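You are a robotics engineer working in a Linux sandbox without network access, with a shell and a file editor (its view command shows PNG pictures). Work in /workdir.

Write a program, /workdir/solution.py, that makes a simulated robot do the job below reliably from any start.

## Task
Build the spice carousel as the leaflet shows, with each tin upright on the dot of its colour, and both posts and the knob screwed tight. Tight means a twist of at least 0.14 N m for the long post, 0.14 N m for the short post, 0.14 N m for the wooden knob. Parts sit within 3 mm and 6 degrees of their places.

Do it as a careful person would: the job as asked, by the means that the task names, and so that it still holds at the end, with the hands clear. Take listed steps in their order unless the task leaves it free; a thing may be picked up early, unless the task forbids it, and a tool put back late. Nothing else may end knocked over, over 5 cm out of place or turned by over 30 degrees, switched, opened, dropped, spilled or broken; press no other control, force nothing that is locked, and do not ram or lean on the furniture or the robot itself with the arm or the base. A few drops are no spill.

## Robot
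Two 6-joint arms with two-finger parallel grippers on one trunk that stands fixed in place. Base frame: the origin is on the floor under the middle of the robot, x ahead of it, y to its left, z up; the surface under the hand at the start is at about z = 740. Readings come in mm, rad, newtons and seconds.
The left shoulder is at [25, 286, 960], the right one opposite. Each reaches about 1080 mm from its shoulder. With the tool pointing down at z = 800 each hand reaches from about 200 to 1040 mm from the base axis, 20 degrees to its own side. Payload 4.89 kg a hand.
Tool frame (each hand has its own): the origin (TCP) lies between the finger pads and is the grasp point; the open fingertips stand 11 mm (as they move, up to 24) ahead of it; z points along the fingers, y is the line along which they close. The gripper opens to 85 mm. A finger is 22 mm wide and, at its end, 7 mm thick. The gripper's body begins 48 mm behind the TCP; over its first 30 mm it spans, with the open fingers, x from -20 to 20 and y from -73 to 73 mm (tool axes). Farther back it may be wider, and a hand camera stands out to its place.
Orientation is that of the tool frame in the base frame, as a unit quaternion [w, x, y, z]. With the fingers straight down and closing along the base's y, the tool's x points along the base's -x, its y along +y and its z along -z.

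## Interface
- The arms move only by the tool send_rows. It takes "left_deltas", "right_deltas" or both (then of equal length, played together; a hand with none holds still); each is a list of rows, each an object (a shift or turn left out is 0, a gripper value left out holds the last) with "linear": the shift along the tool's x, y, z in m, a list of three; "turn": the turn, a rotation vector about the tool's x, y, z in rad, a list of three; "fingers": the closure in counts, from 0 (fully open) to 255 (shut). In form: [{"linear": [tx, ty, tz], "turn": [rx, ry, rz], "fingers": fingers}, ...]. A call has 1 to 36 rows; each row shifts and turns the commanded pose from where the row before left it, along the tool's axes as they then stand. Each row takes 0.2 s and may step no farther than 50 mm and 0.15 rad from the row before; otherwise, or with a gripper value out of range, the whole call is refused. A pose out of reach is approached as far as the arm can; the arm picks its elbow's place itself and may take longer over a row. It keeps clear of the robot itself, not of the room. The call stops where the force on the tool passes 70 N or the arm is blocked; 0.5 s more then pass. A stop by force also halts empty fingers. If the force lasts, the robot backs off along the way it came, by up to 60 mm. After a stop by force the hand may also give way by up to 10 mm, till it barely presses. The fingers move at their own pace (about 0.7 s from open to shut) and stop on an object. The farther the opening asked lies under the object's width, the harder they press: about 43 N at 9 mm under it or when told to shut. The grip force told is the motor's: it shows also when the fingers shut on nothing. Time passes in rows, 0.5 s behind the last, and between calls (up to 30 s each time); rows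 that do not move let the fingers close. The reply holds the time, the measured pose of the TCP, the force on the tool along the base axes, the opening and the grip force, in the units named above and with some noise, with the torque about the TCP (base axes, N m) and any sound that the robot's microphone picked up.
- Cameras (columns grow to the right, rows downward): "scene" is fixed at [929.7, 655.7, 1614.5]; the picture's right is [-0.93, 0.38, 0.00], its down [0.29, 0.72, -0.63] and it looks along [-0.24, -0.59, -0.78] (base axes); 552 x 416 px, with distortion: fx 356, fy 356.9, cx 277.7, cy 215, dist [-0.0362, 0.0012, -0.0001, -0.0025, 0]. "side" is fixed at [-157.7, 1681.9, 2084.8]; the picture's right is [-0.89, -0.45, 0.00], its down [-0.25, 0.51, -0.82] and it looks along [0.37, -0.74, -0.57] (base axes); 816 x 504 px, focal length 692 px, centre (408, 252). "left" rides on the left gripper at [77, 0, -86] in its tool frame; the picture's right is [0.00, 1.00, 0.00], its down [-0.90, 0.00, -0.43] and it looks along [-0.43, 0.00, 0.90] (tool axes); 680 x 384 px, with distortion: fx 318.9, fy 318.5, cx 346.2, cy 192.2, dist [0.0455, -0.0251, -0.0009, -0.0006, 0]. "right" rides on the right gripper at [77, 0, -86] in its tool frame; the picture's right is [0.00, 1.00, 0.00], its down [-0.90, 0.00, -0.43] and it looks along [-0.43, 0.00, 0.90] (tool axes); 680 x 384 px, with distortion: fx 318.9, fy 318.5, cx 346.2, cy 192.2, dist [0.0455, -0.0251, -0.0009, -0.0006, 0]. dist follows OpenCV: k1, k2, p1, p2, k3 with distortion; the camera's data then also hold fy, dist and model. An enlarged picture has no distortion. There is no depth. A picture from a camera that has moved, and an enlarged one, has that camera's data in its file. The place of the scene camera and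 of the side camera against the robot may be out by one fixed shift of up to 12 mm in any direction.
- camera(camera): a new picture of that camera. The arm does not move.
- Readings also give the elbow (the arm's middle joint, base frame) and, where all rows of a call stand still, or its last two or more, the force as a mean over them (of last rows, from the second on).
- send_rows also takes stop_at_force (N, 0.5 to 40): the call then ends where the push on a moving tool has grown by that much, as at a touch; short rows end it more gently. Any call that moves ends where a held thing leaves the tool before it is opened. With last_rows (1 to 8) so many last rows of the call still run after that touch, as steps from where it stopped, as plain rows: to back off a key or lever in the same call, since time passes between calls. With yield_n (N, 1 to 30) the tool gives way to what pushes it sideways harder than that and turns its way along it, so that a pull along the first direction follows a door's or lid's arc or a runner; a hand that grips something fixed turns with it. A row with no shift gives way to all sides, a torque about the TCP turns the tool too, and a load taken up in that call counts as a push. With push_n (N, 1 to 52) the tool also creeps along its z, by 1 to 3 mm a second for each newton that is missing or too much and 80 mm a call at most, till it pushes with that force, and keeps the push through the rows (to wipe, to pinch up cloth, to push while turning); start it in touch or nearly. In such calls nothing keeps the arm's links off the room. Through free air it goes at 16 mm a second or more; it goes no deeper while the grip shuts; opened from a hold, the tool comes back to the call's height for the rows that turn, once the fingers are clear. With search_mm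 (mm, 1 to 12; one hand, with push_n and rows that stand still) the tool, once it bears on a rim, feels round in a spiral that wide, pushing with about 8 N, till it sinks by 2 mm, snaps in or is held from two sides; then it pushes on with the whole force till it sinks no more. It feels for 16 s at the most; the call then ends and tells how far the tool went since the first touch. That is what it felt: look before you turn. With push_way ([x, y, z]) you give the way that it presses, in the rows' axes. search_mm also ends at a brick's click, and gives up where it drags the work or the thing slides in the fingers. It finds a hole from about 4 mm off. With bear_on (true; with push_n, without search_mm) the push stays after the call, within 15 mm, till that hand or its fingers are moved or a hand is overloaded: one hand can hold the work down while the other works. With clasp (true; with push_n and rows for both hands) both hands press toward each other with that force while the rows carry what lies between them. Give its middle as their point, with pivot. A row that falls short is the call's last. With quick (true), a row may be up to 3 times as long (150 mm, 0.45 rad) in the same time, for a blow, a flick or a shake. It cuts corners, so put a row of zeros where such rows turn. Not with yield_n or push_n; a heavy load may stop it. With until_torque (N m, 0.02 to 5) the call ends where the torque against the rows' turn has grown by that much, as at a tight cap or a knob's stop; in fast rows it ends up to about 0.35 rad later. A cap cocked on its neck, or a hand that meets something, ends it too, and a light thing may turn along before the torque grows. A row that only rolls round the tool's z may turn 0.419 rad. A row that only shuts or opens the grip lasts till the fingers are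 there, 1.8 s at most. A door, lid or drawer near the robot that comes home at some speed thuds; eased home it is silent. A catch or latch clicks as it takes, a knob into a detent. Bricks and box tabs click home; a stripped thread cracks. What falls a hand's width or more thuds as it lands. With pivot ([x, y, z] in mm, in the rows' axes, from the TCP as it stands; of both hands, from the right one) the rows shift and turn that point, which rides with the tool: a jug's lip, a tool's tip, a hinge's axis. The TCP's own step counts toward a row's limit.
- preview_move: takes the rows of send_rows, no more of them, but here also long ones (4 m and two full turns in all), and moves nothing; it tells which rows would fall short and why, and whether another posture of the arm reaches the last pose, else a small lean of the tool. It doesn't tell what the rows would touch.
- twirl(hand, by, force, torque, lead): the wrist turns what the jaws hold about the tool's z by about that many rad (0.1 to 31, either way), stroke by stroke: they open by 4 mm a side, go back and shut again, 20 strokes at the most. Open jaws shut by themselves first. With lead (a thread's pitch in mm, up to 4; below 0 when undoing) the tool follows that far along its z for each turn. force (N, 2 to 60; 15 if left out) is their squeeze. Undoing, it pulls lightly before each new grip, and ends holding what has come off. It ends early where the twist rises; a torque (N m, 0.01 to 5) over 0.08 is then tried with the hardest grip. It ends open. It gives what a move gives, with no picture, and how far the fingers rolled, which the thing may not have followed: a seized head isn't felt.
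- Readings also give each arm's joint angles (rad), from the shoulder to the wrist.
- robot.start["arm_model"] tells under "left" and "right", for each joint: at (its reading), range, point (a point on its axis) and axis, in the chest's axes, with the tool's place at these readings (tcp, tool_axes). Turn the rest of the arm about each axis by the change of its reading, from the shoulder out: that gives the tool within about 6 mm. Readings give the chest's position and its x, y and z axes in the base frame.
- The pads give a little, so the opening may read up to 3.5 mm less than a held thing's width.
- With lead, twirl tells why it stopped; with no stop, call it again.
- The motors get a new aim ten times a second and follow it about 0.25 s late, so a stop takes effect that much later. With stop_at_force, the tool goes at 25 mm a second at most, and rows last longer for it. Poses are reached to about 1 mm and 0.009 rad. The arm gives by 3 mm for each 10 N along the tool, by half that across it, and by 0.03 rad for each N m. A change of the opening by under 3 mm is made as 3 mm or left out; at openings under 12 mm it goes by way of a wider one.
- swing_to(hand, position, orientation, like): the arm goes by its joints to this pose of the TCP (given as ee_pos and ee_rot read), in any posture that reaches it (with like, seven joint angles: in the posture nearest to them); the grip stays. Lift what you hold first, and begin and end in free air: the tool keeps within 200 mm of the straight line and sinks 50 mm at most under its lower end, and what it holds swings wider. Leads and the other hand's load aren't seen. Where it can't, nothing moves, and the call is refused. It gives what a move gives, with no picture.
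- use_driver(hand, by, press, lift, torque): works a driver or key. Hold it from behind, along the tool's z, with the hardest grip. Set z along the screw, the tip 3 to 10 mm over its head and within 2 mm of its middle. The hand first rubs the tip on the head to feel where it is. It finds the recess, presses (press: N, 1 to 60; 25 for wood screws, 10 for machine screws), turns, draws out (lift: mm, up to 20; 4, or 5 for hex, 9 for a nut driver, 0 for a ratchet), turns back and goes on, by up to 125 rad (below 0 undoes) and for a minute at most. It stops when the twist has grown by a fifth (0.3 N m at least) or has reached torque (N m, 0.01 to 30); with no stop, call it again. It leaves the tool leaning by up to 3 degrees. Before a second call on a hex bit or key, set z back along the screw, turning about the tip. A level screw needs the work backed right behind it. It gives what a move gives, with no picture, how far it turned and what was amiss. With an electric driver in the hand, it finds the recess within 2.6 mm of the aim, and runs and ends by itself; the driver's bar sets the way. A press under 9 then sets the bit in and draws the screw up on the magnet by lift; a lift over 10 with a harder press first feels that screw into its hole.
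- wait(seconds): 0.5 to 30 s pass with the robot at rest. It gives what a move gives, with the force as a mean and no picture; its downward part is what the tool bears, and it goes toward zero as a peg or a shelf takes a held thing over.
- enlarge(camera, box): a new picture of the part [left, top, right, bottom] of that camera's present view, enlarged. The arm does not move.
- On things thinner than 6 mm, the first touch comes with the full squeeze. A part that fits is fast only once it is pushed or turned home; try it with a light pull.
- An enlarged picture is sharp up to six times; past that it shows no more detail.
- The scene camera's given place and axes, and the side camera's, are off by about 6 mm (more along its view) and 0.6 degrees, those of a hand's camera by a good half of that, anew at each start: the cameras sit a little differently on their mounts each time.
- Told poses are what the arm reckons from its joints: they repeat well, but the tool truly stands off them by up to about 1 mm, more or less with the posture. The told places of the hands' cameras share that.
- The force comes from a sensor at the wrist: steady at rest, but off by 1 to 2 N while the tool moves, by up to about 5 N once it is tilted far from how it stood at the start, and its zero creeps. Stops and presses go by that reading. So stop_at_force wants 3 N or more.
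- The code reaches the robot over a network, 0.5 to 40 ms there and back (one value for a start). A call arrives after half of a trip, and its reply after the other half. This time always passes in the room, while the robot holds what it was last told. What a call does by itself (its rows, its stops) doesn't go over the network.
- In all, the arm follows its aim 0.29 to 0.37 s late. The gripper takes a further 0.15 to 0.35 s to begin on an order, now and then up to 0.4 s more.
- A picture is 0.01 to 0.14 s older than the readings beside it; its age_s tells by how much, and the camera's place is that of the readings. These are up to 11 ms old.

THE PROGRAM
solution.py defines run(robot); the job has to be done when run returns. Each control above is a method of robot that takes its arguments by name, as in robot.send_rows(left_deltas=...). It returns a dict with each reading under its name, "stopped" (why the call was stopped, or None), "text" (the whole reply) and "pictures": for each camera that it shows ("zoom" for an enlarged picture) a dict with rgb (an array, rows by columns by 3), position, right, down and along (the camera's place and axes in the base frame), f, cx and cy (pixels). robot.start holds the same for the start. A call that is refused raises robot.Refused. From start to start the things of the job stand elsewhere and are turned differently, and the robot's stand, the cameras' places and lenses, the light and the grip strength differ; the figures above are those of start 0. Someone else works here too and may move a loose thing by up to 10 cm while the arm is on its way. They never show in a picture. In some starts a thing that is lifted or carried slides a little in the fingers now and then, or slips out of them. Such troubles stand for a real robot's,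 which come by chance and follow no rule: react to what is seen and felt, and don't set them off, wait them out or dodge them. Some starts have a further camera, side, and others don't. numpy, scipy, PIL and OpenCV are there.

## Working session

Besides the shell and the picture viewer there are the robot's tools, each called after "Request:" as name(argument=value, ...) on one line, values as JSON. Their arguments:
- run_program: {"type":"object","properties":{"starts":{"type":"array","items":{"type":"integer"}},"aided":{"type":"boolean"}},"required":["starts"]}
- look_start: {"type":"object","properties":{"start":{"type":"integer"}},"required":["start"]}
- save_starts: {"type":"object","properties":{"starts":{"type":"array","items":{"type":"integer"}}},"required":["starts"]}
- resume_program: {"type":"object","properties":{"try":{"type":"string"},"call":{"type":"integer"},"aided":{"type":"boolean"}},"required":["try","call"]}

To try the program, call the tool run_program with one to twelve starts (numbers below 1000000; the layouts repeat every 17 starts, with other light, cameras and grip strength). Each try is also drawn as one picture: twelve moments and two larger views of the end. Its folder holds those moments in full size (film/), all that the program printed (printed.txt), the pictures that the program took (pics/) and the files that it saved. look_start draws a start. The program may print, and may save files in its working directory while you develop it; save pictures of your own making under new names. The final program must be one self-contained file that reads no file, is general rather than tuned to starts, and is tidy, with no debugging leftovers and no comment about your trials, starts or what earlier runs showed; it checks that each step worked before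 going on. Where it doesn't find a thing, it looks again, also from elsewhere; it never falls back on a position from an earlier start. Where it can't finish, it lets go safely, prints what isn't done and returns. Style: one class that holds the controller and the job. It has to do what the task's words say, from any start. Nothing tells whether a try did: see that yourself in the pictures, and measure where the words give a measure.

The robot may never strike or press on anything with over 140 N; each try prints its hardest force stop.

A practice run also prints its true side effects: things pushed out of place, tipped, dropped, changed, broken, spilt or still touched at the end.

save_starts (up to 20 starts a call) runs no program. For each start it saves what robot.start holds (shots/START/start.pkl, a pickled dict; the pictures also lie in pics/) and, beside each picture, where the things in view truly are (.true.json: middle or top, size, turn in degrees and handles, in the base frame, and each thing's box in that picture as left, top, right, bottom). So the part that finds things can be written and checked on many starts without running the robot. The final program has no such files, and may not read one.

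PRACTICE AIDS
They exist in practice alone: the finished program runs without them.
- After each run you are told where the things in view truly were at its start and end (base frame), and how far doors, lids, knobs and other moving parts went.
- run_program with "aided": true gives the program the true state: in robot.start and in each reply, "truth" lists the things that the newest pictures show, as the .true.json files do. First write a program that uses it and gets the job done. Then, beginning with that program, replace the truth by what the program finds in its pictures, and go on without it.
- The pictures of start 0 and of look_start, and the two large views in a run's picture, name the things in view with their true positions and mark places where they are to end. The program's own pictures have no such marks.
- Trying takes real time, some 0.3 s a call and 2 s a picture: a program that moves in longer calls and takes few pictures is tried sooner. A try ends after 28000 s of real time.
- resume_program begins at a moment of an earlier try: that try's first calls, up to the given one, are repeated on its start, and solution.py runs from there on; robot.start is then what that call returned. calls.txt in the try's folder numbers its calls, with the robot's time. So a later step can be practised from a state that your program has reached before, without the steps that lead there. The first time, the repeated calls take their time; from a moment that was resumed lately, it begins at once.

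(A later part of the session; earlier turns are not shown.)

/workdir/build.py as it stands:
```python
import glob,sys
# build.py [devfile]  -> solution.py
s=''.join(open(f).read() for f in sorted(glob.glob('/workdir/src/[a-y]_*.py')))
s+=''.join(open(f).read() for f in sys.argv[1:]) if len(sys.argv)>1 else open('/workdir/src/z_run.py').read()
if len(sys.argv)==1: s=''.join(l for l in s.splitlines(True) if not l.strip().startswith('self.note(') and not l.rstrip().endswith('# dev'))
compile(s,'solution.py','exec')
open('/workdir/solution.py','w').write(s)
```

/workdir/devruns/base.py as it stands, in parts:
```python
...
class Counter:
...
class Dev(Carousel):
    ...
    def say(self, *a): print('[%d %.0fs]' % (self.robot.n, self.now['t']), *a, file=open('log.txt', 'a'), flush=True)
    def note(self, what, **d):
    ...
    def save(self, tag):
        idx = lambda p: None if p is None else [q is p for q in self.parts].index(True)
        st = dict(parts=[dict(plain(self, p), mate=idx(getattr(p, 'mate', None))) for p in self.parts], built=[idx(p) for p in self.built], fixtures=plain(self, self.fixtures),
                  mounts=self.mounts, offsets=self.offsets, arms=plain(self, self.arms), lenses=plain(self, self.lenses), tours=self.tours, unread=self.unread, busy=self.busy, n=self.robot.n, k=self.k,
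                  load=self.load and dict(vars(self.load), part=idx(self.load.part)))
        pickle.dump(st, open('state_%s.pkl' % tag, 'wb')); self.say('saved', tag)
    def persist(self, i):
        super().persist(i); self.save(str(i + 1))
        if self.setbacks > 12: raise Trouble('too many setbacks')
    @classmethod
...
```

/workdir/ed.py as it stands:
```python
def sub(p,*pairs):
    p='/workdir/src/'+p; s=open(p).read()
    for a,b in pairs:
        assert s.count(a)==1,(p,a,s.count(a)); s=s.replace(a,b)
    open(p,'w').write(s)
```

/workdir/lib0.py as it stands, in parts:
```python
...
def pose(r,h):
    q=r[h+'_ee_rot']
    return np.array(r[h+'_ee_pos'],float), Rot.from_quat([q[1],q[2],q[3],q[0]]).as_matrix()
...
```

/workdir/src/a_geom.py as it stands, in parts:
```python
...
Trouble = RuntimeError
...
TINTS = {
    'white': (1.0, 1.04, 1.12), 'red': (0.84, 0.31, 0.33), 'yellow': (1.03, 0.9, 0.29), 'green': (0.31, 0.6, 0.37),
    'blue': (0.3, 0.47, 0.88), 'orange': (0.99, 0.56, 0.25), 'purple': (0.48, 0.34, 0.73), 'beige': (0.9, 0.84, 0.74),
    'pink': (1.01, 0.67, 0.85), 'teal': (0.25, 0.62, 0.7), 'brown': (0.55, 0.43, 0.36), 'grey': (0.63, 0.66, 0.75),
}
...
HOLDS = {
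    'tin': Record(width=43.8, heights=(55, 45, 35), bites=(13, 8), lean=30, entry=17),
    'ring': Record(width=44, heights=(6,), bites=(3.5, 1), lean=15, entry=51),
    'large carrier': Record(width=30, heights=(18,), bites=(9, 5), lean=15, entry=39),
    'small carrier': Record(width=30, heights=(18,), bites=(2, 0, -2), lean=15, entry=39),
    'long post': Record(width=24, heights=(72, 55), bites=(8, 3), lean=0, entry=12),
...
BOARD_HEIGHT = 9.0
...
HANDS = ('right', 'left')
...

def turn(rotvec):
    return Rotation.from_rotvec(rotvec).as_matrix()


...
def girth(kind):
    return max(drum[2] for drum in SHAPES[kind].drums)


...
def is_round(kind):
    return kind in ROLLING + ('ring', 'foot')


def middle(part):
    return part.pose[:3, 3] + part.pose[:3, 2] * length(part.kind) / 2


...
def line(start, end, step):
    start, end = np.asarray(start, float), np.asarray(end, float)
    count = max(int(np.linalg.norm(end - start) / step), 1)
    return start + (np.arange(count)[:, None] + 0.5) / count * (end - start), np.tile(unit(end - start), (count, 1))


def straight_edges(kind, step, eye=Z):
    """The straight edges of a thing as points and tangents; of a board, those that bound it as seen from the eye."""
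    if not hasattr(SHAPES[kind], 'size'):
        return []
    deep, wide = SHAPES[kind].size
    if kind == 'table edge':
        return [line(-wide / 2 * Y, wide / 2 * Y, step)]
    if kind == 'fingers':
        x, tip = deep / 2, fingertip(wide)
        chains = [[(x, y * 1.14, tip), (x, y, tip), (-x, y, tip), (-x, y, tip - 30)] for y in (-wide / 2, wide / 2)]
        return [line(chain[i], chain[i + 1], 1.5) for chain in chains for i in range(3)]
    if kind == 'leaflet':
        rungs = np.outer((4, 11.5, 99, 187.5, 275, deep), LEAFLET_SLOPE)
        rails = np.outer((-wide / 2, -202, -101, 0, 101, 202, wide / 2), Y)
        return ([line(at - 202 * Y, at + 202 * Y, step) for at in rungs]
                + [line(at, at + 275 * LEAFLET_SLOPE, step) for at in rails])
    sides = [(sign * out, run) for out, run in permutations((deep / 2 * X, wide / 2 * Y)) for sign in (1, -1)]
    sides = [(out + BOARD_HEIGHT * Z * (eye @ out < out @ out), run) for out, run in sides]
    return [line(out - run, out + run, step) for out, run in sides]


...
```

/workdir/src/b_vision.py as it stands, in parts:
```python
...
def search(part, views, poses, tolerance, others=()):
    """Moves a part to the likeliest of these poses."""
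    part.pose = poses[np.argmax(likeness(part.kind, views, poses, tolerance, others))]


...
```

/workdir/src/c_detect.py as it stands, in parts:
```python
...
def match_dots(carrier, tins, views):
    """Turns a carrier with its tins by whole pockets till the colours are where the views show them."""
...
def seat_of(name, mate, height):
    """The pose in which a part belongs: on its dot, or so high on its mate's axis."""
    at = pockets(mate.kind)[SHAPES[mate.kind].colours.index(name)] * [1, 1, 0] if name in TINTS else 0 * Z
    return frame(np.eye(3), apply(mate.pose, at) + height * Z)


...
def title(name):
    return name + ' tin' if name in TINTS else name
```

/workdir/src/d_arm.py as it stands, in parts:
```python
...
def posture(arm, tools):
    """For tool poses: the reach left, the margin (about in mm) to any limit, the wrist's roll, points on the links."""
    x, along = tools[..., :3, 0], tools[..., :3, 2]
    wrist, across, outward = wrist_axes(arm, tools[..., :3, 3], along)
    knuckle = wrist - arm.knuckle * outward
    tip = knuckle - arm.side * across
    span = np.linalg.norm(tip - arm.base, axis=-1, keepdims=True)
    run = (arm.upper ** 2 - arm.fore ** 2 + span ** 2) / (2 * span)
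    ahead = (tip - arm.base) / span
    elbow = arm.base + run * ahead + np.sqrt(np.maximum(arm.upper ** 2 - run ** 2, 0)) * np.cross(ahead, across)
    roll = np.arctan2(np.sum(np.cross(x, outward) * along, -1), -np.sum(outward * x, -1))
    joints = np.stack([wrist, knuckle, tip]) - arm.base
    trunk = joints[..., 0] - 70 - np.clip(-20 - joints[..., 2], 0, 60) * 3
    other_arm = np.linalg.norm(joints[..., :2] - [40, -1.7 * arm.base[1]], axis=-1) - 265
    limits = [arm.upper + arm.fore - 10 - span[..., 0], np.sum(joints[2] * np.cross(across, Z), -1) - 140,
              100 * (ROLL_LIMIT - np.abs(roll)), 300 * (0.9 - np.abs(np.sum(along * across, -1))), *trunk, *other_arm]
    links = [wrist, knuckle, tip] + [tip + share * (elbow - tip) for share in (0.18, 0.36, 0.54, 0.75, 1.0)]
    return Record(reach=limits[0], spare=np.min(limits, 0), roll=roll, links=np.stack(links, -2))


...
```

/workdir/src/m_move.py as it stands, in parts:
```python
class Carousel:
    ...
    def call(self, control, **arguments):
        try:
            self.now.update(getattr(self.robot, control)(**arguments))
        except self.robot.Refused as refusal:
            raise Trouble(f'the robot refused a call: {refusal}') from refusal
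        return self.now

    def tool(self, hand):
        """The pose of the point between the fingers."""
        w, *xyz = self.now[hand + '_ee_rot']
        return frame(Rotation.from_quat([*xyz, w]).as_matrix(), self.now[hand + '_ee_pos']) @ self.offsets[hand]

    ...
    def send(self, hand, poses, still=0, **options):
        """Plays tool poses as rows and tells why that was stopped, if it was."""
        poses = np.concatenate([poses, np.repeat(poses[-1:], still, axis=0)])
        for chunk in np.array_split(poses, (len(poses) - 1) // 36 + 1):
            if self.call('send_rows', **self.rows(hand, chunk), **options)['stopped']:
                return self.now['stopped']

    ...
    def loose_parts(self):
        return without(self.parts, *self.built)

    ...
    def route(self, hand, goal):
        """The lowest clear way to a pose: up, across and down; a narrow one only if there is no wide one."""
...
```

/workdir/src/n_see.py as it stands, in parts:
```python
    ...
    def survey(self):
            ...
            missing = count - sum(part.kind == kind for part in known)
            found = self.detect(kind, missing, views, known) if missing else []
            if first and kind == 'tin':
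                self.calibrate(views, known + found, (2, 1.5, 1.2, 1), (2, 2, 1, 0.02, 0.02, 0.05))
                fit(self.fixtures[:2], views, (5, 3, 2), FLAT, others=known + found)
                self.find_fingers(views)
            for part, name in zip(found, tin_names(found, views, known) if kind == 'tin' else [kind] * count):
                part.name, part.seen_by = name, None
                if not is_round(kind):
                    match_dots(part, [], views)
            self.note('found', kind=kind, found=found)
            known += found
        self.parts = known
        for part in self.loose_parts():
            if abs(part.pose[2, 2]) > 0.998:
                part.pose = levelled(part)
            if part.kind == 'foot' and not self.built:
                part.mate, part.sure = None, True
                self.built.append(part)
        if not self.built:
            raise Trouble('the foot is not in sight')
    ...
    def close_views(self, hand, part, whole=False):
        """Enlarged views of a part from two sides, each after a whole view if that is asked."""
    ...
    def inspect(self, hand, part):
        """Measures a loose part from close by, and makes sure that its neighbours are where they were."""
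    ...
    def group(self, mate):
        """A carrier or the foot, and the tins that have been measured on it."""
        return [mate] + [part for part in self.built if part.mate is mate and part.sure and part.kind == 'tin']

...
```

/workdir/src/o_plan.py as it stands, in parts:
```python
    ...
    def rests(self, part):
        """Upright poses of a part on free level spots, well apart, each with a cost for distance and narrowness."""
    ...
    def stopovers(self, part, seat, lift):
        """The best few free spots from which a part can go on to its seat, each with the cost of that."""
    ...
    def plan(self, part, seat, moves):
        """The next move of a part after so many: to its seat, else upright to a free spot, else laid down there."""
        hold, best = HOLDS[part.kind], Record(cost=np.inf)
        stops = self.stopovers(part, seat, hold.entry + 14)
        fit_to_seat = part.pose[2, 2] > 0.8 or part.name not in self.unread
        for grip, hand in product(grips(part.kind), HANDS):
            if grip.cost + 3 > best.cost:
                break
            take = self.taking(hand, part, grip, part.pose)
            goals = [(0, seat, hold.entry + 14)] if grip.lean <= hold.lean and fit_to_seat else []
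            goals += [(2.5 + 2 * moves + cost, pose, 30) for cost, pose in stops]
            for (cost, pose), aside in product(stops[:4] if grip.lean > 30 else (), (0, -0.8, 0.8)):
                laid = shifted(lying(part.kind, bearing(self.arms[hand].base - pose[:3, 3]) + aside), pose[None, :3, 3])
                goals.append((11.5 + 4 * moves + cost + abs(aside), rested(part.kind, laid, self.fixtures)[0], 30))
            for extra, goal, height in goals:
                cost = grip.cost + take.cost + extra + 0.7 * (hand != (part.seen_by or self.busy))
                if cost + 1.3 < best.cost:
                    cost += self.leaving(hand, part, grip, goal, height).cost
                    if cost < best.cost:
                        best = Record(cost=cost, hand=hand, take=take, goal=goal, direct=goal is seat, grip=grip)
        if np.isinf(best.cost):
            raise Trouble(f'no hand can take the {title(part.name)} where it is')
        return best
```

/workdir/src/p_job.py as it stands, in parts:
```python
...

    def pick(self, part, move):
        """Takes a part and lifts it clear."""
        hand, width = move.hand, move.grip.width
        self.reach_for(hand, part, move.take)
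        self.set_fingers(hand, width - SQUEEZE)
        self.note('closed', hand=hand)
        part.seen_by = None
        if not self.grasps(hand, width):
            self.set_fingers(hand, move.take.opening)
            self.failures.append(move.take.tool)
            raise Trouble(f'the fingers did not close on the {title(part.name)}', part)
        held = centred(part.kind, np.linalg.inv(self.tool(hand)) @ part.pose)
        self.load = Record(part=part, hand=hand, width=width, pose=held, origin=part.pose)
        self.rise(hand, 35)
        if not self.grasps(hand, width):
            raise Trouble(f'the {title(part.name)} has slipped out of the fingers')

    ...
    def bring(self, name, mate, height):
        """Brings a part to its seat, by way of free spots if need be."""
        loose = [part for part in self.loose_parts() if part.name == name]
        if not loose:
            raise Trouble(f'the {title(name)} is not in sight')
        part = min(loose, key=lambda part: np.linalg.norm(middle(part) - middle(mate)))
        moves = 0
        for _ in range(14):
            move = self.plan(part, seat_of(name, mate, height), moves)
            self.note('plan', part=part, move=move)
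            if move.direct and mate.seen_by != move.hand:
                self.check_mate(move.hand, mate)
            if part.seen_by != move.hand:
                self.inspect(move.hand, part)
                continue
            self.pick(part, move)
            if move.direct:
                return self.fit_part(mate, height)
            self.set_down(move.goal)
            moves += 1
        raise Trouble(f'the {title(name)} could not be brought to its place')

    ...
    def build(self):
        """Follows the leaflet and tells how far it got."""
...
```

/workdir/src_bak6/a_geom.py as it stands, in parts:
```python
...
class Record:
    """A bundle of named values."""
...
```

```bash
cd /workdir; cat > t30.py <<'EOF'
import glob,re
for f in sorted(glob.glob('runs/02[1-5]_*/log.txt')):
    L=open(f).read().splitlines()
    for i,l in enumerate(L):
        if 'trouble' in l and re.search('left the tool|slipped|nothing to rest',l):
            t=lambda s:int(re.search(r' (\d+)s\]',s).group(1))
            c=[x for x in L[:i] if ' closed' in x][-1]; ins=[x for x in L[:i] if ' inspect' in x][-1]
            fo=[x for x in L[i:i+4] if ' found' in x]
            print(f.split('/')[1], 'dt',t(l)-t(c), (re.search(r'row \d+',l) or [''])[0], re.search(r'inspect (\w+ ?\w*)',ins).group(1), re.search(r'at (\[.*\])',ins).group(1), '->', ' '.join(x.split('found')[1] for x in fo)[:100])
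EOF
python t30.py
```

```text
021_start104 dt 5 row 7 teal  [781.34 -69.64 783.93] ->  teal 1.30 [780. -70. 783.] 1.00;
021_start104 dt 6 row 9 teal  [780.31 -69.53 783.78] ->  teal 1.28 [780. -70. 784.] 1.00;
022_start124 dt 2  grey  [ 731.93 -193.18  783.41] ->  grey 1.20 [ 733. -194.  783.] 1.00;
022_start124 dt 3  brown  [ 539.55 -359.33  774.74] ->  brown 1.23 [ 541. -352.  775.] 1.00;
022_start127 dt 2  yellow  [ 508.46 -168.77  783.53] ->  yellow 1.30 [ 509. -169.  784.] 1.00;
024_start140 dt 3  grey  [664.42 -93.15 770.43] ->  grey 1.07 [664. -94. 771.] 0.02;
024_start143 dt 3  white  [ 553.38 -381.74  773.44] ->  white 0.92 [ 562. -383.  774.] 1.00;
024_start143 dt 5 row 8 white  [ 561.89 -382.97  773.3 ] ->  white 0.82 [ 556. -445.  761.] 0.06;
024_start143 dt 2  pink  [ 669.26 -393.91  760.93] ->  pink 1.01 [ 670. -392.  761.] 0.04;
024_start144 dt 6 row 12 ring  [381.04 220.16 744.58] ->  ring 1.38 [383. 220. 745.] 1.00;
025_start158 dt 5 row 8 green  [ 806.53 -119.71  782.62] ->  green 1.08 [ 800. -105.  782.] 1.00;
025_start167 dt 7 row 15 purple  [858.56 -84.84 782.75] ->  purple 0.86 [799.  65. 761.] 0.04;
025_start172 dt 2  long post [897.32 226.13 807.42] ->  long post 0.80 [897. 226. 807.] 1.00;
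025_start172 dt 8 row 23 pink  [ 781.51 -216.06  782.45] ->  pink 1.20 [ 797. -177.  770.] -0.02;
025_start172 dt 3  pink  [ 798.41 -174.16  782.34] ->  pink 1.36 [ 799. -173.  783.] 1.00;
```

```bash
cd /workdir; export OMP_NUM_THREADS=1 OPENBLAS_NUM_THREADS=1; rm -rf src_bak7; cp -r src src_bak7
cat > e1.py <<'EOF'
from ed import sub
sub('a_geom.py',
("def turn(rotvec):\n    return Rotation.from_rotvec(rotvec).as_matrix()", "def turn(vector):\n    return Rotation.from_rotvec(vector).as_matrix()"),
("""    sides = [(sign * out, run) for out, run in permutations((deep / 2 * X, wide / 2 * Y)) for sign in (1, -1)]
    sides = [(out + BOARD_HEIGHT * Z * (eye @ out < out @ out), run) for out, run in sides]
    return [line(out - run, out + run, step) for out, run in sides]""",
"""    sides = [(sign * out, half) for out, half in permutations((deep / 2 * X, wide / 2 * Y)) for sign in (1, -1)]
    sides = [(out + BOARD_HEIGHT * Z * (eye @ out < out @ out), half) for out, half in sides]
    return [line(out - half, out + half, step) for out, half in sides]"""))
sub('d_arm.py',
("    run = (arm.upper", "    stride = (arm.upper"),
("arm.base + run * ahead + np.sqrt(np.maximum(arm.upper ** 2 - run ** 2, 0))", "arm.base + stride * ahead + np.sqrt(np.maximum(arm.upper ** 2 - stride ** 2, 0))"))
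sub('o_plan.py',
('''        """The next move of a part after so many: to its seat, else upright to a free spot, else laid down there."""
        hold, best = HOLDS[part.kind], Record(cost=np.inf)
        stops = self.stopovers(part, seat, hold.entry + 14)
        fit_to_seat = part.pose[2, 2] > 0.8 or part.name not in self.unread
''','''        """The next move of a part after so many: to a seat, else upright to a free spot, else laid down there."""
        hold, best = HOLDS[part.kind], Record(cost=np.inf)
        stops = self.rests(part)[:10] if seat is None else self.stopovers(part, seat, hold.entry + 14)
        fit_to_seat = seat is not None and (part.pose[2, 2] > 0.8 or part.name not in self.unread)
'''),
('''                        best = Record(cost=cost, hand=hand, take=take, goal=goal, direct=goal is seat, grip=grip)
        if np.isinf(best.cost):
            raise Trouble(f'no hand can take the {title(part.name)} where it is')
        return best
''','''                        best = Record(cost=cost, part=part, hand=hand, grip=grip, take=take, goal=goal)
        return best

    def next_move(self, part, seat, moves):
        """A move of the part or, if it is hemmed in, one that takes a neighbour away."""
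        neighbours = sorted(self.loose_parts(), key=lambda other: np.linalg.norm(middle(other) - middle(part)))
        for other in neighbours:
            if np.linalg.norm(middle(other) - middle(part)) < 110 + girth(other.kind):
                move = self.plan(other, seat if other is part else None, moves)
                if np.isfinite(move.cost):
                    move.direct = move.goal is seat
                    return move
        raise Trouble(f'no hand can take the {title(part.name)} where it is')
'''))
sub('p_job.py',
('''    def pick(self, part, move):
        """Takes a part and lifts it clear."""
        hand, width = move.hand, move.grip.width
''','''    def pick(self, move):
        """Takes a part and lifts it clear."""
        part, hand, width = move.part, move.hand, move.grip.width
'''),
('''        for _ in range(14):
            move = self.plan(part, seat_of(name, mate, height), moves)
            self.note('plan', part=part, move=move)
''','''        for _ in range(18):
            move = self.next_move(part, seat_of(name, mate, height), moves)
            self.note('plan', part=move.part, move=move)
'''),
('''            if part.seen_by != move.hand:
                self.inspect(move.hand, part)
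                continue
            self.pick(part, move)
''','''            if move.part.seen_by != move.hand:
                self.inspect(move.hand, move.part)
                continue
            self.pick(move)
'''),
("            moves += 1\n","            moves += move.part is part\n"))
sub('n_see.py',
('''                if not is_round(kind):
                    match_dots(part, [], views)
''','''                if not is_round(kind):
                    match_dots(part, [], views)
                if kind == 'tin' and not first:
                    self.unread.add(name)
'''))
EOF
python e1.py
cat > devruns/r4.py <<'EOF'
class Drop(Dev):
    dropped = set()
    def survey(self):
        super().survey()
        have = {p.name for p in self.parts}
        lost = [n for n in TINTS if n not in have]
        if lost and self.dropped:
            top = [p for p in self.built if not is_round(p.kind)][-1]
            hand = min(HANDS, key=lambda h: np.linalg.norm(self.arms[h].base - middle(top)))
            views = self.close_views(hand, top, whole=True)
            self.keep += ('fallen',)
            self.note('fallen', lost=lost, views=views, tour=self.last_tour, tool=self.tool(hand), hand=hand, built=self.built)
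            self.save('fallen')
            raise KeyError('lost')
    def tour(self):
        self.last_tour = super().tour()
        return self.last_tour
    def travel(self, hand, goal):
        load = self.load
        if load and load.part.kind == 'tin' and load.part.name not in self.dropped and len(self.built) >= self.first and np.linalg.norm((goal[:3, 3] - middle(self.built[0]))[:2]) < 110:
            self.dropped.add(load.part.name)
            way = self.route(hand, goal)
            d = np.linalg.norm((way[:, :3, 3] - middle(self.built[0]))[:, :2], axis=1)
            k = max(int(np.argmax(d < self.rng.uniform(95, 150))) - 1, 0)
            top = int(np.flatnonzero(way[:, 2, 3] > way[:, 2, 3].max() - 2)[-1])
            way = way[:max(top, k) + 1]
            if len(way) > 34:
                cut = len(way) - 34; self.send(hand, way[:cut]); way = way[cut:]; k = max(k - cut, 0)
            rows = self.rows(hand, way); rows[hand + '_deltas'][k]['fingers'] = 0; rows[hand + '_deltas'] += [{}, {}]
            self.call('send_rows', **rows)
            self.say('DROP', load.part.name, 'at', way[k, :3, 3], 'row', k, len(way))
            raise Trouble('dropped on purpose')
        return super().travel(hand, goal)
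def run(robot):
    c = Drop(Counter(robot)); t = time.time()
    c.rng = np.random.default_rng(int(abs(robot.start['left_ee_pos'][0]) * 10 + robot.start['pictures']['left']['rgb'].sum() % 1000))
    c.first = 4 + int(c.rng.integers(0, 4))
    try: c.build()
    except Exception: c.say(traceback.format_exc()[-200:])
    c.say('done', len(c.built), time.time() - t, time.process_time())
EOF
sed -i "s/if self.setbacks > 12: raise/if self.setbacks > 12 or i >= getattr(self, 'last', 99): raise/" devruns/base.py
sed -i "s/    c.first = 4/    c.last = 9; c.first = 4/" devruns/r4.py
python build.py devruns/base.py devruns/r4.py; grep -n "plan(" t8.py
```

```text
18:            try: pl=c.plan(p,seat,k)
```

Request:
run_program(starts=[0,2,3,6,9,10,13,16])

```text
start 0: the program ran to its end; ended at 2710 s after 1409 calls; force stops 0; side effects: sc tin white was dropped, not set down; sc tin green was dropped, not set down; sc tin red was dropped, not set down; sc tin yellow was dropped, not set down; picture: runs/026_start0/film.png
truly, at the start (base frame, mm): carousel foot middle [690.0, 4.0, 775.0], turned -131.0 degrees; bearing ring middle [870.0, 39.0, 746.0], turned -153.0 degrees; red spice tin middle [549.0, -250.0, 775.0], turned 27.0 degrees; yellow spice tin middle [658.0, -169.0, 784.0], turned -90.0 degrees; green spice tin middle [796.0, -167.0, 784.0], turned 110.0 degrees; blue spice tin middle [555.0, -354.0, 775.0], turned 165.0 degrees; orange spice tin middle [874.0, -240.0, 784.0], turned 128.0 degrees; purple spice tin middle [816.0, -330.0, 784.0], turned 6.0 degrees; white spice tin middle [656.0, -456.0, 779.0], turned -56.0 degrees; large carrier middle [924.0, 364.0, 762.0], turned -86.0 degrees; bearing ring middle [554.0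, 415.0, 746.0], turned 172.0 degrees; pink spice tin middle [732.0, -317.0, 784.0], turned -90.0 degrees; teal spice tin middle [732.0, -169.0, 784.0], turned -90.0 degrees; brown spice tin middle [644.0, -275.0, 784.0], turned 91.0 degrees; grey spice tin middle [732.0, -243.0, 784.0], turned -90.0 degrees; beige spice tin middle [751.0, -414.0, 784.0], turned 129.0 degrees
truly, at the end (base frame, mm): carousel foot middle [690.0, 4.0, 775.0], turned -131.0 degrees; bearing ring middle [690.0, 5.0, 764.0], turned -161.0 degrees; red spice tin middle [626.0, 43.0, 809.0], turned 141.0 degrees; yellow spice tin middle [621.0, -21.0, 809.0], turned -122.0 degrees; green spice tin middle [667.0, -67.0, 809.0], turned 45.0 degrees; blue spice tin middle [731.0, -59.0, 809.0], turned 90.0 degrees; orange spice tin middle [765.0, -3.0, 809.0], turned -49.0 degrees; purple spice tin middle [743.0, 57.0, 809.0], turned 24.0 degrees; white spice tin middle [682.0, 78.0, 809.0], turned 21.0 degrees; large carrier middle [690.0, 4.0, 783.0], turned -122.0 degrees; bearing ring middle [554.0, 415.0, 746.0], turned 172.0 degrees; pink spice tin middle [732.0, -317.0, 784.0], turned -90.0 degrees; teal spice tin middle [749.0, -180.0, 784.0], turned -92.0 degrees; brown spice tin middle [644.0, -275.0, 784.0], turned 91.0 degrees; grey spice tin middle [732.0, -243.0, 784.0], turned -90.0 degrees; beige spice tin middle [751.0, -414.0, 784.0], turned 129.0 degrees
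The long post is tight at 0.22 N m.
Setback with the white tin: dropped on purpose.
Setback with the purple tin: dropped on purpose.
Setback with the orange tin: dropped on purpose.
Setback with the blue tin: dropped on purpose.
Setback with the green tin: dropped on purpose.
Setback with the yellow tin: dropped on purpose.
Setback with the red tin: dropped on purpose.
Stopped: too many setbacks. Not done: red tin, ring, small carrier, short post, beige tin, grey tin, brown tin, teal tin, pink tin, knob

start 2: the program ran to its end; ended at 804 s after 417 calls; force stops 0; side effects: sc tin white on the floor; picture: runs/026_start2/film.png
truly, at the start (base frame, mm): carousel foot middle [756.0, 120.0, 775.0], turned -105.0 degrees; bearing ring middle [874.0, 282.0, 755.0], turned 176.0 degrees; red spice tin middle [692.0, -270.0, 784.0], turned 16.0 degrees; yellow spice tin middle [708.0, -69.0, 784.0], turned -90.0 degrees; green spice tin middle [856.0, -69.0, 784.0], turned -90.0 degrees; blue spice tin middle [589.0, -135.0, 775.0], turned 24.0 degrees; orange spice tin middle [856.0, -217.0, 784.0], turned -90.0 degrees; purple spice tin middle [856.0, -143.0, 784.0], turned -90.0 degrees; white spice tin middle [751.0, -395.0, 762.0], turned -3.0 degrees; large carrier middle [965.0, 471.0, 762.0], turned 169.0 degrees; bearing ring middle [633.0, 536.0, 752.0], turned -158.0 degrees; pink spice tin middle [782.0, -217.0, 784.0], turned -90.0 degrees; teal spice tin middle [782.0, -69.0, 784.0], turned -90.0 degrees; brown spice tin middle [550.0, -283.0, 775.0], turned 56.0 degrees; grey spice tin middle [782.0, -143.0, 784.0], turned -90.0 degrees; beige spice tin middle [875.0, -300.0, 784.0], turned 141.0 degrees
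truly, at the end (base frame, mm): carousel foot middle [756.0, 120.0, 775.0], turned -105.0 degrees; bearing ring middle [756.0, 120.0, 764.0], turned 167.0 degrees; red spice tin middle [692.0, -270.0, 784.0], turned 16.0 degrees; yellow spice tin middle [709.0, -72.0, 784.0], turned -89.0 degrees; green spice tin middle [856.0, -69.0, 784.0], turned -90.0 degrees; blue spice tin middle [589.0, -135.0, 775.0], turned 24.0 degrees; orange spice tin middle [856.0, -217.0, 784.0], turned -90.0 degrees; purple spice tin middle [856.0, -143.0, 784.0], turned -90.0 degrees; white spice tin middle [457.0, 153.0, 22.0], turned 75.0 degrees; large carrier middle [756.0, 120.0, 783.0], turned 152.0 degrees; bearing ring middle [633.0, 536.0, 752.0], turned -158.0 degrees; pink spice tin middle [782.0, -217.0, 784.0], turned -90.0 degrees; teal spice tin middle [782.0, -69.0, 784.0], turned -90.0 degrees; brown spice tin middle [550.0, -283.0, 775.0], turned 56.0 degrees; grey spice tin middle [782.0, -143.0, 784.0], turned -90.0 degrees; beige spice tin middle [875.0, -300.0, 784.0], turned 141.0 degrees
The long post is tight at 0.21 N m.
Setback with the white tin: dropped on purpose.

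start 3: the program ran to its end; ended at 1003 s after 533 calls; force stops 0; side effects: none; picture: runs/026_start3/film.png
truly, at the start (base frame, mm): carousel foot middle [598.0, 168.0, 775.0], turned 125.0 degrees; bearing ring middle [776.0, 206.0, 746.0], turned -58.0 degrees; red spice tin middle [445.0, -54.0, 775.0], turned -107.0 degrees; yellow spice tin middle [558.0, -19.0, 784.0], turned -90.0 degrees; green spice tin middle [706.0, -19.0, 784.0], turned -90.0 degrees; blue spice tin middle [470.0, -233.0, 775.0], turned 167.0 degrees; orange spice tin middle [716.0, -104.0, 784.0], turned -67.0 degrees; purple spice tin middle [881.0, -202.0, 762.0], turned 94.0 degrees; white spice tin middle [620.0, -274.0, 784.0], turned 6.0 degrees; large carrier middle [736.0, 528.0, 762.0], turned -90.0 degrees; bearing ring middle [346.0, 455.0, 746.0], turned -138.0 degrees; pink spice tin middle [632.0, -167.0, 784.0], turned -90.0 degrees; teal spice tin middle [632.0, -19.0, 784.0], turned -90.0 degrees; brown spice tin middle [535.0, -340.0, 762.0], turned 176.0 degrees; grey spice tin middle [645.0, -91.0, 784.0], turned 83.0 degrees; beige spice tin middle [725.0, -336.0, 762.0], turned -178.0 degrees
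truly, at the end (base frame, mm): carousel foot middle [598.0, 168.0, 775.0], turned 125.0 degrees; bearing ring middle [598.0, 168.0, 764.0], turned -54.0 degrees; red spice tin middle [445.0, -54.0, 775.0], turned -107.0 degrees; yellow spice tin middle [558.0, -19.0, 784.0], turned -90.0 degrees; green spice tin middle [706.0, -19.0, 784.0], turned -90.0 degrees; blue spice tin middle [470.0, -233.0, 775.0], turned 167.0 degrees; orange spice tin middle [716.0, -104.0, 784.0], turned -67.0 degrees; purple spice tin middle [718.0, 122.0, 779.0], turned -122.0 degrees; white spice tin middle [579.0, 242.0, 809.0], turned 72.0 degrees; large carrier middle [598.0, 168.0, 783.0], turned -113.0 degrees; bearing ring middle [346.0, 455.0, 746.0], turned -138.0 degrees; pink spice tin middle [632.0, -167.0, 784.0], turned -90.0 degrees; teal spice tin middle [632.0, -19.0, 784.0], turned -90.0 degrees; brown spice tin middle [535.0, -340.0, 762.0], turned 176.0 degrees; grey spice tin middle [645.0, -91.0, 784.0], turned 83.0 degrees; beige spice tin middle [725.0, -336.0, 762.0], turned -178.0 degrees
Setback with the long post: the large carrier has been moved.
The long post is tight at 0.20 N m.
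Setback with the purple tin: dropped on purpose.

start 6: the program ran to its end; ended at 2044 s after 1058 calls; force stops 0; side effects: none; picture: runs/026_start6/film.png
truly, at the start (base frame, mm): carousel foot middle [723.0, 24.0, 775.0], turned -15.0 degrees; bearing ring middle [788.0, 205.0, 755.0], turned -90.0 degrees; red spice tin middle [566.0, -272.0, 784.0], turned 5.0 degrees; yellow spice tin middle [558.0, -169.0, 784.0], turned -90.0 degrees; green spice tin middle [706.0, -169.0, 784.0], turned -90.0 degrees; blue spice tin middle [451.0, -193.0, 775.0], turned -18.0 degrees; orange spice tin middle [706.0, -317.0, 784.0], turned -90.0 degrees; purple spice tin middle [727.0, -248.0, 784.0], turned -48.0 degrees; white spice tin middle [609.0, -426.0, 784.0], turned -104.0 degrees; large carrier middle [736.0, 378.0, 762.0], turned -90.0 degrees; bearing ring middle [534.0, 412.0, 755.0], turned 3.0 degrees; pink spice tin middle [632.0, -317.0, 784.0], turned -90.0 degrees; teal spice tin middle [632.0, -169.0, 784.0], turned -90.0 degrees; brown spice tin middle [539.0, -412.0, 784.0], turned 136.0 degrees; grey spice tin middle [632.0, -243.0, 784.0], turned -90.0 degrees; beige spice tin middle [700.0, -492.0, 762.0], turned -2.0 degrees
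truly, at the end (base frame, mm): carousel foot middle [723.0, 24.0, 775.0], turned -15.0 degrees; bearing ring middle [723.0, 24.0, 764.0], turned -96.0 degrees; red spice tin middle [657.0, 63.0, 809.0], turned 160.0 degrees; yellow spice tin middle [653.0, -2.0, 809.0], turned 125.0 degrees; green spice tin middle [701.0, -47.0, 809.0], turned -103.0 degrees; blue spice tin middle [765.0, -39.0, 809.0], turned -179.0 degrees; orange spice tin middle [797.0, 18.0, 809.0], turned 162.0 degrees; purple spice tin middle [773.0, 79.0, 809.0], turned -102.0 degrees; white spice tin middle [713.0, 99.0, 809.0], turned -31.0 degrees; large carrier middle [723.0, 24.0, 783.0], turned -120.0 degrees; bearing ring middle [534.0, 412.0, 755.0], turned 3.0 degrees; pink spice tin middle [632.0, -317.0, 784.0], turned -90.0 degrees; teal spice tin middle [632.0, -169.0, 784.0], turned -90.0 degrees; brown spice tin middle [539.0, -412.0, 784.0], turned 136.0 degrees; grey spice tin middle [632.0, -243.0, 784.0], turned -90.0 degrees; beige spice tin middle [700.0, -492.0, 762.0], turned -2.0 degrees
The long post is tight at 0.21 N m.
Setback with the orange tin: dropped on purpose.
Setback with the blue tin: dropped on purpose.
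Setback with the green tin: dropped on purpose.
Setback with the yellow tin: dropped on purpose.
Setback with the red tin: dropped on purpose.
Stopped: too many setbacks. Not done: red tin, ring, small carrier, short post, beige tin, grey tin, brown tin, teal tin, pink tin, knob

start 9: the program ran to its end; ended at 2038 s after 1026 calls; force stops 0; side effects: none; picture: runs/026_start9/film.png
truly, at the start (base frame, mm): carousel foot middle [663.0, 153.0, 775.0], turned 155.0 degrees; bearing ring middle [814.0, 361.0, 755.0], turned -104.0 degrees; red spice tin middle [608.0, -93.0, 784.0], turned -90.0 degrees; yellow spice tin middle [608.0, -19.0, 784.0], turned -90.0 degrees; green spice tin middle [756.0, -19.0, 784.0], turned -90.0 degrees; blue spice tin middle [517.0, -37.0, 775.0], turned 129.0 degrees; orange spice tin middle [676.0, -169.0, 784.0], turned -70.0 degrees; purple spice tin middle [852.0, -337.0, 762.0], turned 5.0 degrees; white spice tin middle [679.0, -69.0, 784.0], turned 139.0 degrees; large carrier middle [786.0, 528.0, 762.0], turned -90.0 degrees; bearing ring middle [401.0, 448.0, 746.0], turned -40.0 degrees; pink spice tin middle [757.0, -92.0, 784.0], turned -159.0 degrees; teal spice tin middle [691.0, 9.0, 784.0], turned 7.0 degrees; brown spice tin middle [499.0, -239.0, 762.0], turned -80.0 degrees; grey spice tin middle [607.0, -354.0, 762.0], turned -177.0 degrees; beige spice tin middle [773.0, -233.0, 784.0], turned -150.0 degrees
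truly, at the end (base frame, mm): carousel foot middle [663.0, 153.0, 775.0], turned 155.0 degrees; bearing ring middle [663.0, 153.0, 764.0], turned -121.0 degrees; red spice tin middle [596.0, 189.0, 809.0], turned -54.0 degrees; yellow spice tin middle [595.0, 123.0, 809.0], turned 136.0 degrees; green spice tin middle [644.0, 81.0, 809.0], turned -59.0 degrees; blue spice tin middle [707.0, 93.0, 809.0], turned 155.0 degrees; orange spice tin middle [737.0, 150.0, 809.0], turned -125.0 degrees; purple spice tin middle [711.0, 209.0, 809.0], turned -24.0 degrees; white spice tin middle [649.0, 226.0, 809.0], turned 158.0 degrees; large carrier middle [663.0, 153.0, 783.0], turned -118.0 degrees; bearing ring middle [401.0, 448.0, 746.0], turned -40.0 degrees; pink spice tin middle [757.0, -92.0, 784.0], turned -159.0 degrees; teal spice tin middle [691.0, -30.0, 784.0], turned 6.0 degrees; brown spice tin middle [499.0, -239.0, 762.0], turned -80.0 degrees; grey spice tin middle [607.0, -354.0, 762.0], turned -177.0 degrees; beige spice tin middle [773.0, -233.0, 784.0], turned -150.0 degrees
The long post is tight at 0.20 N m.
Setback with the blue tin: dropped on purpose.
Setback with the green tin: dropped on purpose.
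Setback with the yellow tin: dropped on purpose.
Setback with the red tin: dropped on purpose.
Stopped: too many setbacks. Not done: red tin, ring, small carrier, short post, beige tin, grey tin, brown tin, teal tin, pink tin, knob

start 10: the program ran to its end; ended at 1863 s after 985 calls; force stops 0; side effects: none; picture: runs/026_start10/film.png
truly, at the start (base frame, mm): carousel foot middle [656.0, 112.0, 775.0], turned -3.0 degrees; bearing ring middle [838.0, 305.0, 755.0], turned -90.0 degrees; red spice tin middle [611.0, -223.0, 784.0], turned -9.0 degrees; yellow spice tin middle [608.0, -69.0, 784.0], turned -90.0 degrees; green spice tin middle [745.0, -62.0, 784.0], turned -75.0 degrees; blue spice tin middle [505.0, -122.0, 775.0], turned 25.0 degrees; orange spice tin middle [793.0, -216.0, 784.0], turned -81.0 degrees; purple spice tin middle [821.0, -142.0, 784.0], turned 88.0 degrees; white spice tin middle [709.0, -392.0, 762.0], turned 3.0 degrees; large carrier middle [868.0, 480.0, 762.0], turned 0.0 degrees; bearing ring middle [503.0, 410.0, 746.0], turned -1.0 degrees; pink spice tin middle [682.0, -217.0, 784.0], turned -90.0 degrees; teal spice tin middle [682.0, -69.0, 784.0], turned -90.0 degrees; brown spice tin middle [603.0, -154.0, 784.0], turned 170.0 degrees; grey spice tin middle [682.0, -143.0, 784.0], turned -90.0 degrees; beige spice tin middle [784.0, -298.0, 784.0], turned -159.0 degrees
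truly, at the end (base frame, mm): carousel foot middle [656.0, 112.0, 775.0], turned -3.0 degrees; bearing ring middle [655.0, 112.0, 764.0], turned -109.0 degrees; red spice tin middle [611.0, -223.0, 784.0], turned -9.0 degrees; yellow spice tin middle [643.0, -13.0, 780.0], turned -76.0 degrees; green spice tin middle [729.0, 91.0, 809.0], turned 139.0 degrees; blue spice tin middle [716.0, 156.0, 809.0], turned 140.0 degrees; orange spice tin middle [661.0, 188.0, 809.0], turned -127.0 degrees; purple spice tin middle [606.0, 152.0, 811.0], turned -163.0 degrees; white spice tin middle [582.0, 101.0, 809.0], turned 138.0 degrees; large carrier middle [656.0, 113.0, 783.0], turned -29.0 degrees; bearing ring middle [503.0, 410.0, 746.0], turned -1.0 degrees; pink spice tin middle [682.0, -217.0, 784.0], turned -90.0 degrees; teal spice tin middle [681.0, -71.0, 784.0], turned -91.0 degrees; brown spice tin middle [603.0, -154.0, 784.0], turned 170.0 degrees; grey spice tin middle [682.0, -143.0, 784.0], turned -90.0 degrees; beige spice tin middle [784.0, -298.0, 784.0], turned -159.0 degrees
The long post is tight at 0.22 N m.
Setback with the orange tin: the orange tin is not where it was seen.
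Setback with the orange tin: dropped on purpose.
Setback with the blue tin: dropped on purpose.
Setback with the green tin: dropped on purpose.
Setback with the yellow tin: dropped on purpose.

start 13: the program ran to its end; ended at 3242 s after 1610 calls; force stops 0; side effects: sc tin yellow was dropped, not set down; sc tin orange was dropped, not set down; sc tin green was dropped, not set down; sc tin red was dropped, not set down; picture: runs/026_start13/film.png
truly, at the start (base frame, mm): carousel foot middle [616.0, 142.0, 775.0], turned -85.0 degrees; bearing ring middle [679.0, 305.0, 755.0], turned 105.0 degrees; red spice tin middle [346.0, -99.0, 775.0], turned -26.0 degrees; yellow spice tin middle [508.0, -69.0, 784.0], turned -90.0 degrees; green spice tin middle [656.0, -69.0, 784.0], turned -90.0 degrees; blue spice tin middle [488.0, -171.0, 784.0], turned -64.0 degrees; orange spice tin middle [656.0, -217.0, 784.0], turned -90.0 degrees; purple spice tin middle [721.0, -143.0, 784.0], turned 97.0 degrees; white spice tin middle [582.0, -291.0, 784.0], turned -90.0 degrees; large carrier middle [686.0, 478.0, 762.0], turned -90.0 degrees; bearing ring middle [486.0, 529.0, 755.0], turned 145.0 degrees; pink spice tin middle [582.0, -217.0, 784.0], turned -90.0 degrees; teal spice tin middle [581.0, -56.0, 784.0], turned -28.0 degrees; brown spice tin middle [381.0, -257.0, 775.0], turned 165.0 degrees; grey spice tin middle [582.0, -143.0, 784.0], turned -90.0 degrees; beige spice tin middle [656.0, -291.0, 784.0], turned -90.0 degrees
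truly, at the end (base frame, mm): carousel foot middle [615.0, 142.0, 775.0], turned -86.0 degrees; bearing ring middle [615.0, 142.0, 764.0], turned 85.0 degrees; red spice tin middle [560.0, 193.0, 809.0], turned 122.0 degrees; yellow spice tin middle [542.0, 129.0, 809.0], turned -78.0 degrees; green spice tin middle [581.0, 77.0, 809.0], turned 105.0 degrees; blue spice tin middle [645.0, 74.0, 809.0], turned -109.0 degrees; orange spice tin middle [688.0, 121.0, 809.0], turned 154.0 degrees; purple spice tin middle [677.0, 185.0, 809.0], turned 123.0 degrees; white spice tin middle [619.0, 216.0, 809.0], turned 0.0 degrees; large carrier middle [616.0, 143.0, 783.0], turned -132.0 degrees; bearing ring middle [486.0, 529.0, 755.0], turned 145.0 degrees; pink spice tin middle [582.0, -217.0, 784.0], turned -90.0 degrees; teal spice tin middle [581.0, -56.0, 784.0], turned -28.0 degrees; brown spice tin middle [381.0, -257.0, 775.0], turned 165.0 degrees; grey spice tin middle [582.0, -143.0, 784.0], turned -90.0 degrees; beige spice tin middle [656.0, -291.0, 784.0], turned -90.0 degrees
The long post is tight at 0.20 N m.
Setback with the purple tin: dropped on purpose.
Setback with the orange tin: dropped on purpose.
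Setback with the blue tin: dropped on purpose.
Setback with the green tin: dropped on purpose.
Setback with the yellow tin: dropped on purpose.
Setback with the yellow tin: the yellow tin could not be brought to its place.
Setback with the red tin: dropped on purpose.
Stopped: too many setbacks. Not done: red tin, ring, small carrier, short post, beige tin, grey tin, brown tin, teal tin, pink tin, knob

start 16: the program ran to its end; ended at 2435 s after 1252 calls; force stops 0; side effects: sc tin purple was dropped, not set down; sc tin green was dropped, not set down; sc tin red was dropped, not set down; sc tin yellow was dropped, not set down; picture: runs/026_start16/film.png
truly, at the start (base frame, mm): carousel foot middle [595.0, 50.0, 775.0], turned 52.0 degrees; bearing ring middle [788.0, 45.0, 746.0], turned 97.0 degrees; red spice tin middle [378.0, -274.0, 775.0], turned -149.0 degrees; yellow spice tin middle [531.0, -116.0, 784.0], turned 92.0 degrees; green spice tin middle [706.0, -119.0, 784.0], turned -90.0 degrees; blue spice tin middle [346.0, -162.0, 775.0], turned 39.0 degrees; orange spice tin middle [551.0, -448.0, 762.0], turned 177.0 degrees; purple spice tin middle [706.0, -193.0, 784.0], turned -90.0 degrees; white spice tin middle [806.0, -439.0, 762.0], turned -176.0 degrees; large carrier middle [819.0, 452.0, 762.0], turned -167.0 degrees; bearing ring middle [614.0, 485.0, 755.0], turned 170.0 degrees; pink spice tin middle [632.0, -267.0, 784.0], turned -90.0 degrees; teal spice tin middle [632.0, -119.0, 784.0], turned -90.0 degrees; brown spice tin middle [558.0, -292.0, 784.0], turned 13.0 degrees; grey spice tin middle [632.0, -193.0, 784.0], turned -90.0 degrees; beige spice tin middle [628.0, -438.0, 762.0],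 turned 178.0 degrees
truly, at the end (base frame, mm): carousel foot middle [595.0, 50.0, 775.0], turned 52.0 degrees; bearing ring middle [596.0, 50.0, 764.0], turned 88.0 degrees; red spice tin middle [630.0, 118.0, 809.0], turned 142.0 degrees; yellow spice tin middle [564.0, 119.0, 809.0], turned 54.0 degrees; green spice tin middle [523.0, 68.0, 809.0], turned 166.0 degrees; blue spice tin middle [536.0, 6.0, 809.0], turned 74.0 degrees; orange spice tin middle [594.0, -24.0, 809.0], turned 123.0 degrees; purple spice tin middle [653.0, 1.0, 809.0], turned -55.0 degrees; white spice tin middle [669.0, 65.0, 809.0], turned 117.0 degrees; large carrier middle [595.0, 50.0, 783.0], turned 153.0 degrees; bearing ring middle [614.0, 485.0, 755.0], turned 170.0 degrees; pink spice tin middle [632.0, -267.0, 784.0], turned -90.0 degrees; teal spice tin middle [632.0, -119.0, 784.0], turned -90.0 degrees; brown spice tin middle [558.0, -292.0, 784.0], turned 13.0 degrees; grey spice tin middle [632.0, -193.0, 784.0], turned -90.0 degrees; beige spice tin middle [628.0, -438.0, 762.0], turned 178.0 degrees
The long post is tight at 0.20 N m.
Setback with the purple tin: dropped on purpose.
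Setback with the orange tin: dropped on purpose.
Setback with the blue tin: dropped on purpose.
Setback with the green tin: dropped on purpose.
Setback with the yellow tin: dropped on purpose.
Setback with the red tin: dropped on purpose.
Stopped: too many setbacks. Not done: red tin, ring, small carrier, short post, beige tin, grey tin, brown tin, teal tin, pink tin, knob
```

```bash
cd /workdir; for s in 0 3 6 9 10 13 16; do echo == $s; awk '/DROP/{on=1} on && /DROP|found|trouble.*(not|no hand)/' runs/026_start$s/log.txt | sed -E "s/^\[[0-9]+ //; s/ row.*//; s/ +/ /g" | awk '{printf "%s%s", (/DROP/?"\n":" "), $0}' | cut -c1-190; echo; done
```

```text
== 0

553s] DROP white at [ 670.02 -124.35 1015.91] 629s] found teal 1.16 [ 745. -177. 783.] 1.00; white 0.96 [ 690. -141. 771.] 0.02;
901s] DROP purple at [ 776.82 -122.95 921.12] 978s] found purple 1.01 [853. -92. 761.] 0.01;
1219s] DROP orange at [786.48 -49.2 921.82] 1296s] found orange 1.14 [838. -77. 763.] -0.01; 1296s] found short post 0.70 [ 884. -333. 761.] 0.01;
1517s] DROP blue at [ 689.88 -126.24 912.02] 1593s] found blue 1.12 [ 634. -139. 770.] 0.00;
1956s] DROP green at [ 752.11 -133.47 946.92] 2031s] found green 0.61 [ 747. -107. 778.] 0.98;
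2165s] DROP yellow at [594.62 -80.12 936.72] 2240s] found yellow 1.16 [ 537. -135. 762.] 0.00;
2435s] DROP red at [594.68 -73.97 937.52] 2511s] found red 0.98 [551. -50. 762.] 0.01;

== 3

882s] DROP purple at [707.99 105.99 912.47]

== 6

680s] DROP orange at [ 761.74 -110.04 921.77] 759s] found orange 1.01 [ 752. -133. 771.] 0.00;
1020s] DROP blue at [ 618.19 -109.41 913.27] 1100s] found blue 1.19 [322. 149. 761.] 0.03;
1313s] DROP green at [ 697.92 -104.01 897.14] 1400s] found green 1.05 [ 703. -104. 775.] 1.00;
1546s] DROP yellow at [609.52 -73.93 897.48] 1625s] found yellow 1.13 [585. -14. 763.] -0.03;
1783s] DROP red at [628.25 -39.92 947.58] 1862s] found red 1.11 [565. -80. 763.] -0.00;

== 9

767s] DROP blue at [620.64 34.22 913.45] 846s] found blue 0.94 [615. 37. 781.] 0.98;
983s] DROP green at [693.43 35.29 947.95] 1062s] found teal 1.26 [690. -30. 783.] 1.00; green 0.57 [710. 44. 779.] 0.99;
1204s] DROP yellow at [599.88 53.23 948.36] 1283s] found yellow 1.27 [503. -69. 774.] 1.00;
1522s] DROP red at [601.19 60.16 947.95] 1601s] found red 1.24 [519. -62. 774.] 1.00;

== 10

870s] DROP orange at [ 705.69 6.15 1022.43] 949s] found orange 1.03 [718. 3. 774.] 1.00;
1098s] DROP blue at [ 586.79 -12.66 1037.83] 1176s] found blue 1.17 [487. 7. 761.] -0.01;
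1389s] DROP green at [733.12 51.48 896.6 ] 1473s] found green 0.75 [886. 52. 762.] -0.04;
1735s] DROP yellow at [639.09 -24.99 897.43]

== 13

629s] DROP purple at [697.84 21.8 897.39] 717s] found purple 0.94 [634. 16. 762.] 0.01;
982s] DROP orange at [678.35 23.73 922.67] 1070s] found orange 0.93 [619. 17. 762.] -0.00;
1376s] DROP blue at [624.34 39.1 921.78] 1463s] found blue 1.02 [639. -11. 768.] 0.17;
1668s] DROP green at [606.78 25.95 922.56] 1749s] found green 0.85 [774. 70. 762.] -0.05;
1957s] DROP yellow at [520.37 5.14 947.37] 2046s] found yellow 1.18 [488. 81. 762.] -0.01; 2680s] trouble {'why': 'the yellow tin could not be brought to its place'}
2917s] DROP red at [492.49 102.48 938.07] 3005s] found red 1.12 [455. 43. 761.] -0.00;

== 16

634s] DROP purple at [664.82 -46.65 922.22] 712s] found purple 1.09 [687. -44. 774.] 1.00;
905s] DROP orange at [582.08 -95.45 901.07] 983s] found orange 0.93 [534. -58. 765.] 0.12;
1237s] DROP blue at [477.68 -44.13 913.22] 1315s] found blue 1.03 [435. -55. 762.] -0.01;
1520s] DROP green at [ 656.98 -67.76 1022.62] 1600s] found green 1.05 [731. -45. 761.] -0.02;
1815s] DROP yellow at [ 534.16 -84.05 1021.59] 1905s] found yellow 1.11 [487. -42. 761.] -0.02;
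2177s] DROP red at [ 496.68 -89.44 1038.22] 2256s] found red 1.16 [463. -9. 761.] 0.01;
```

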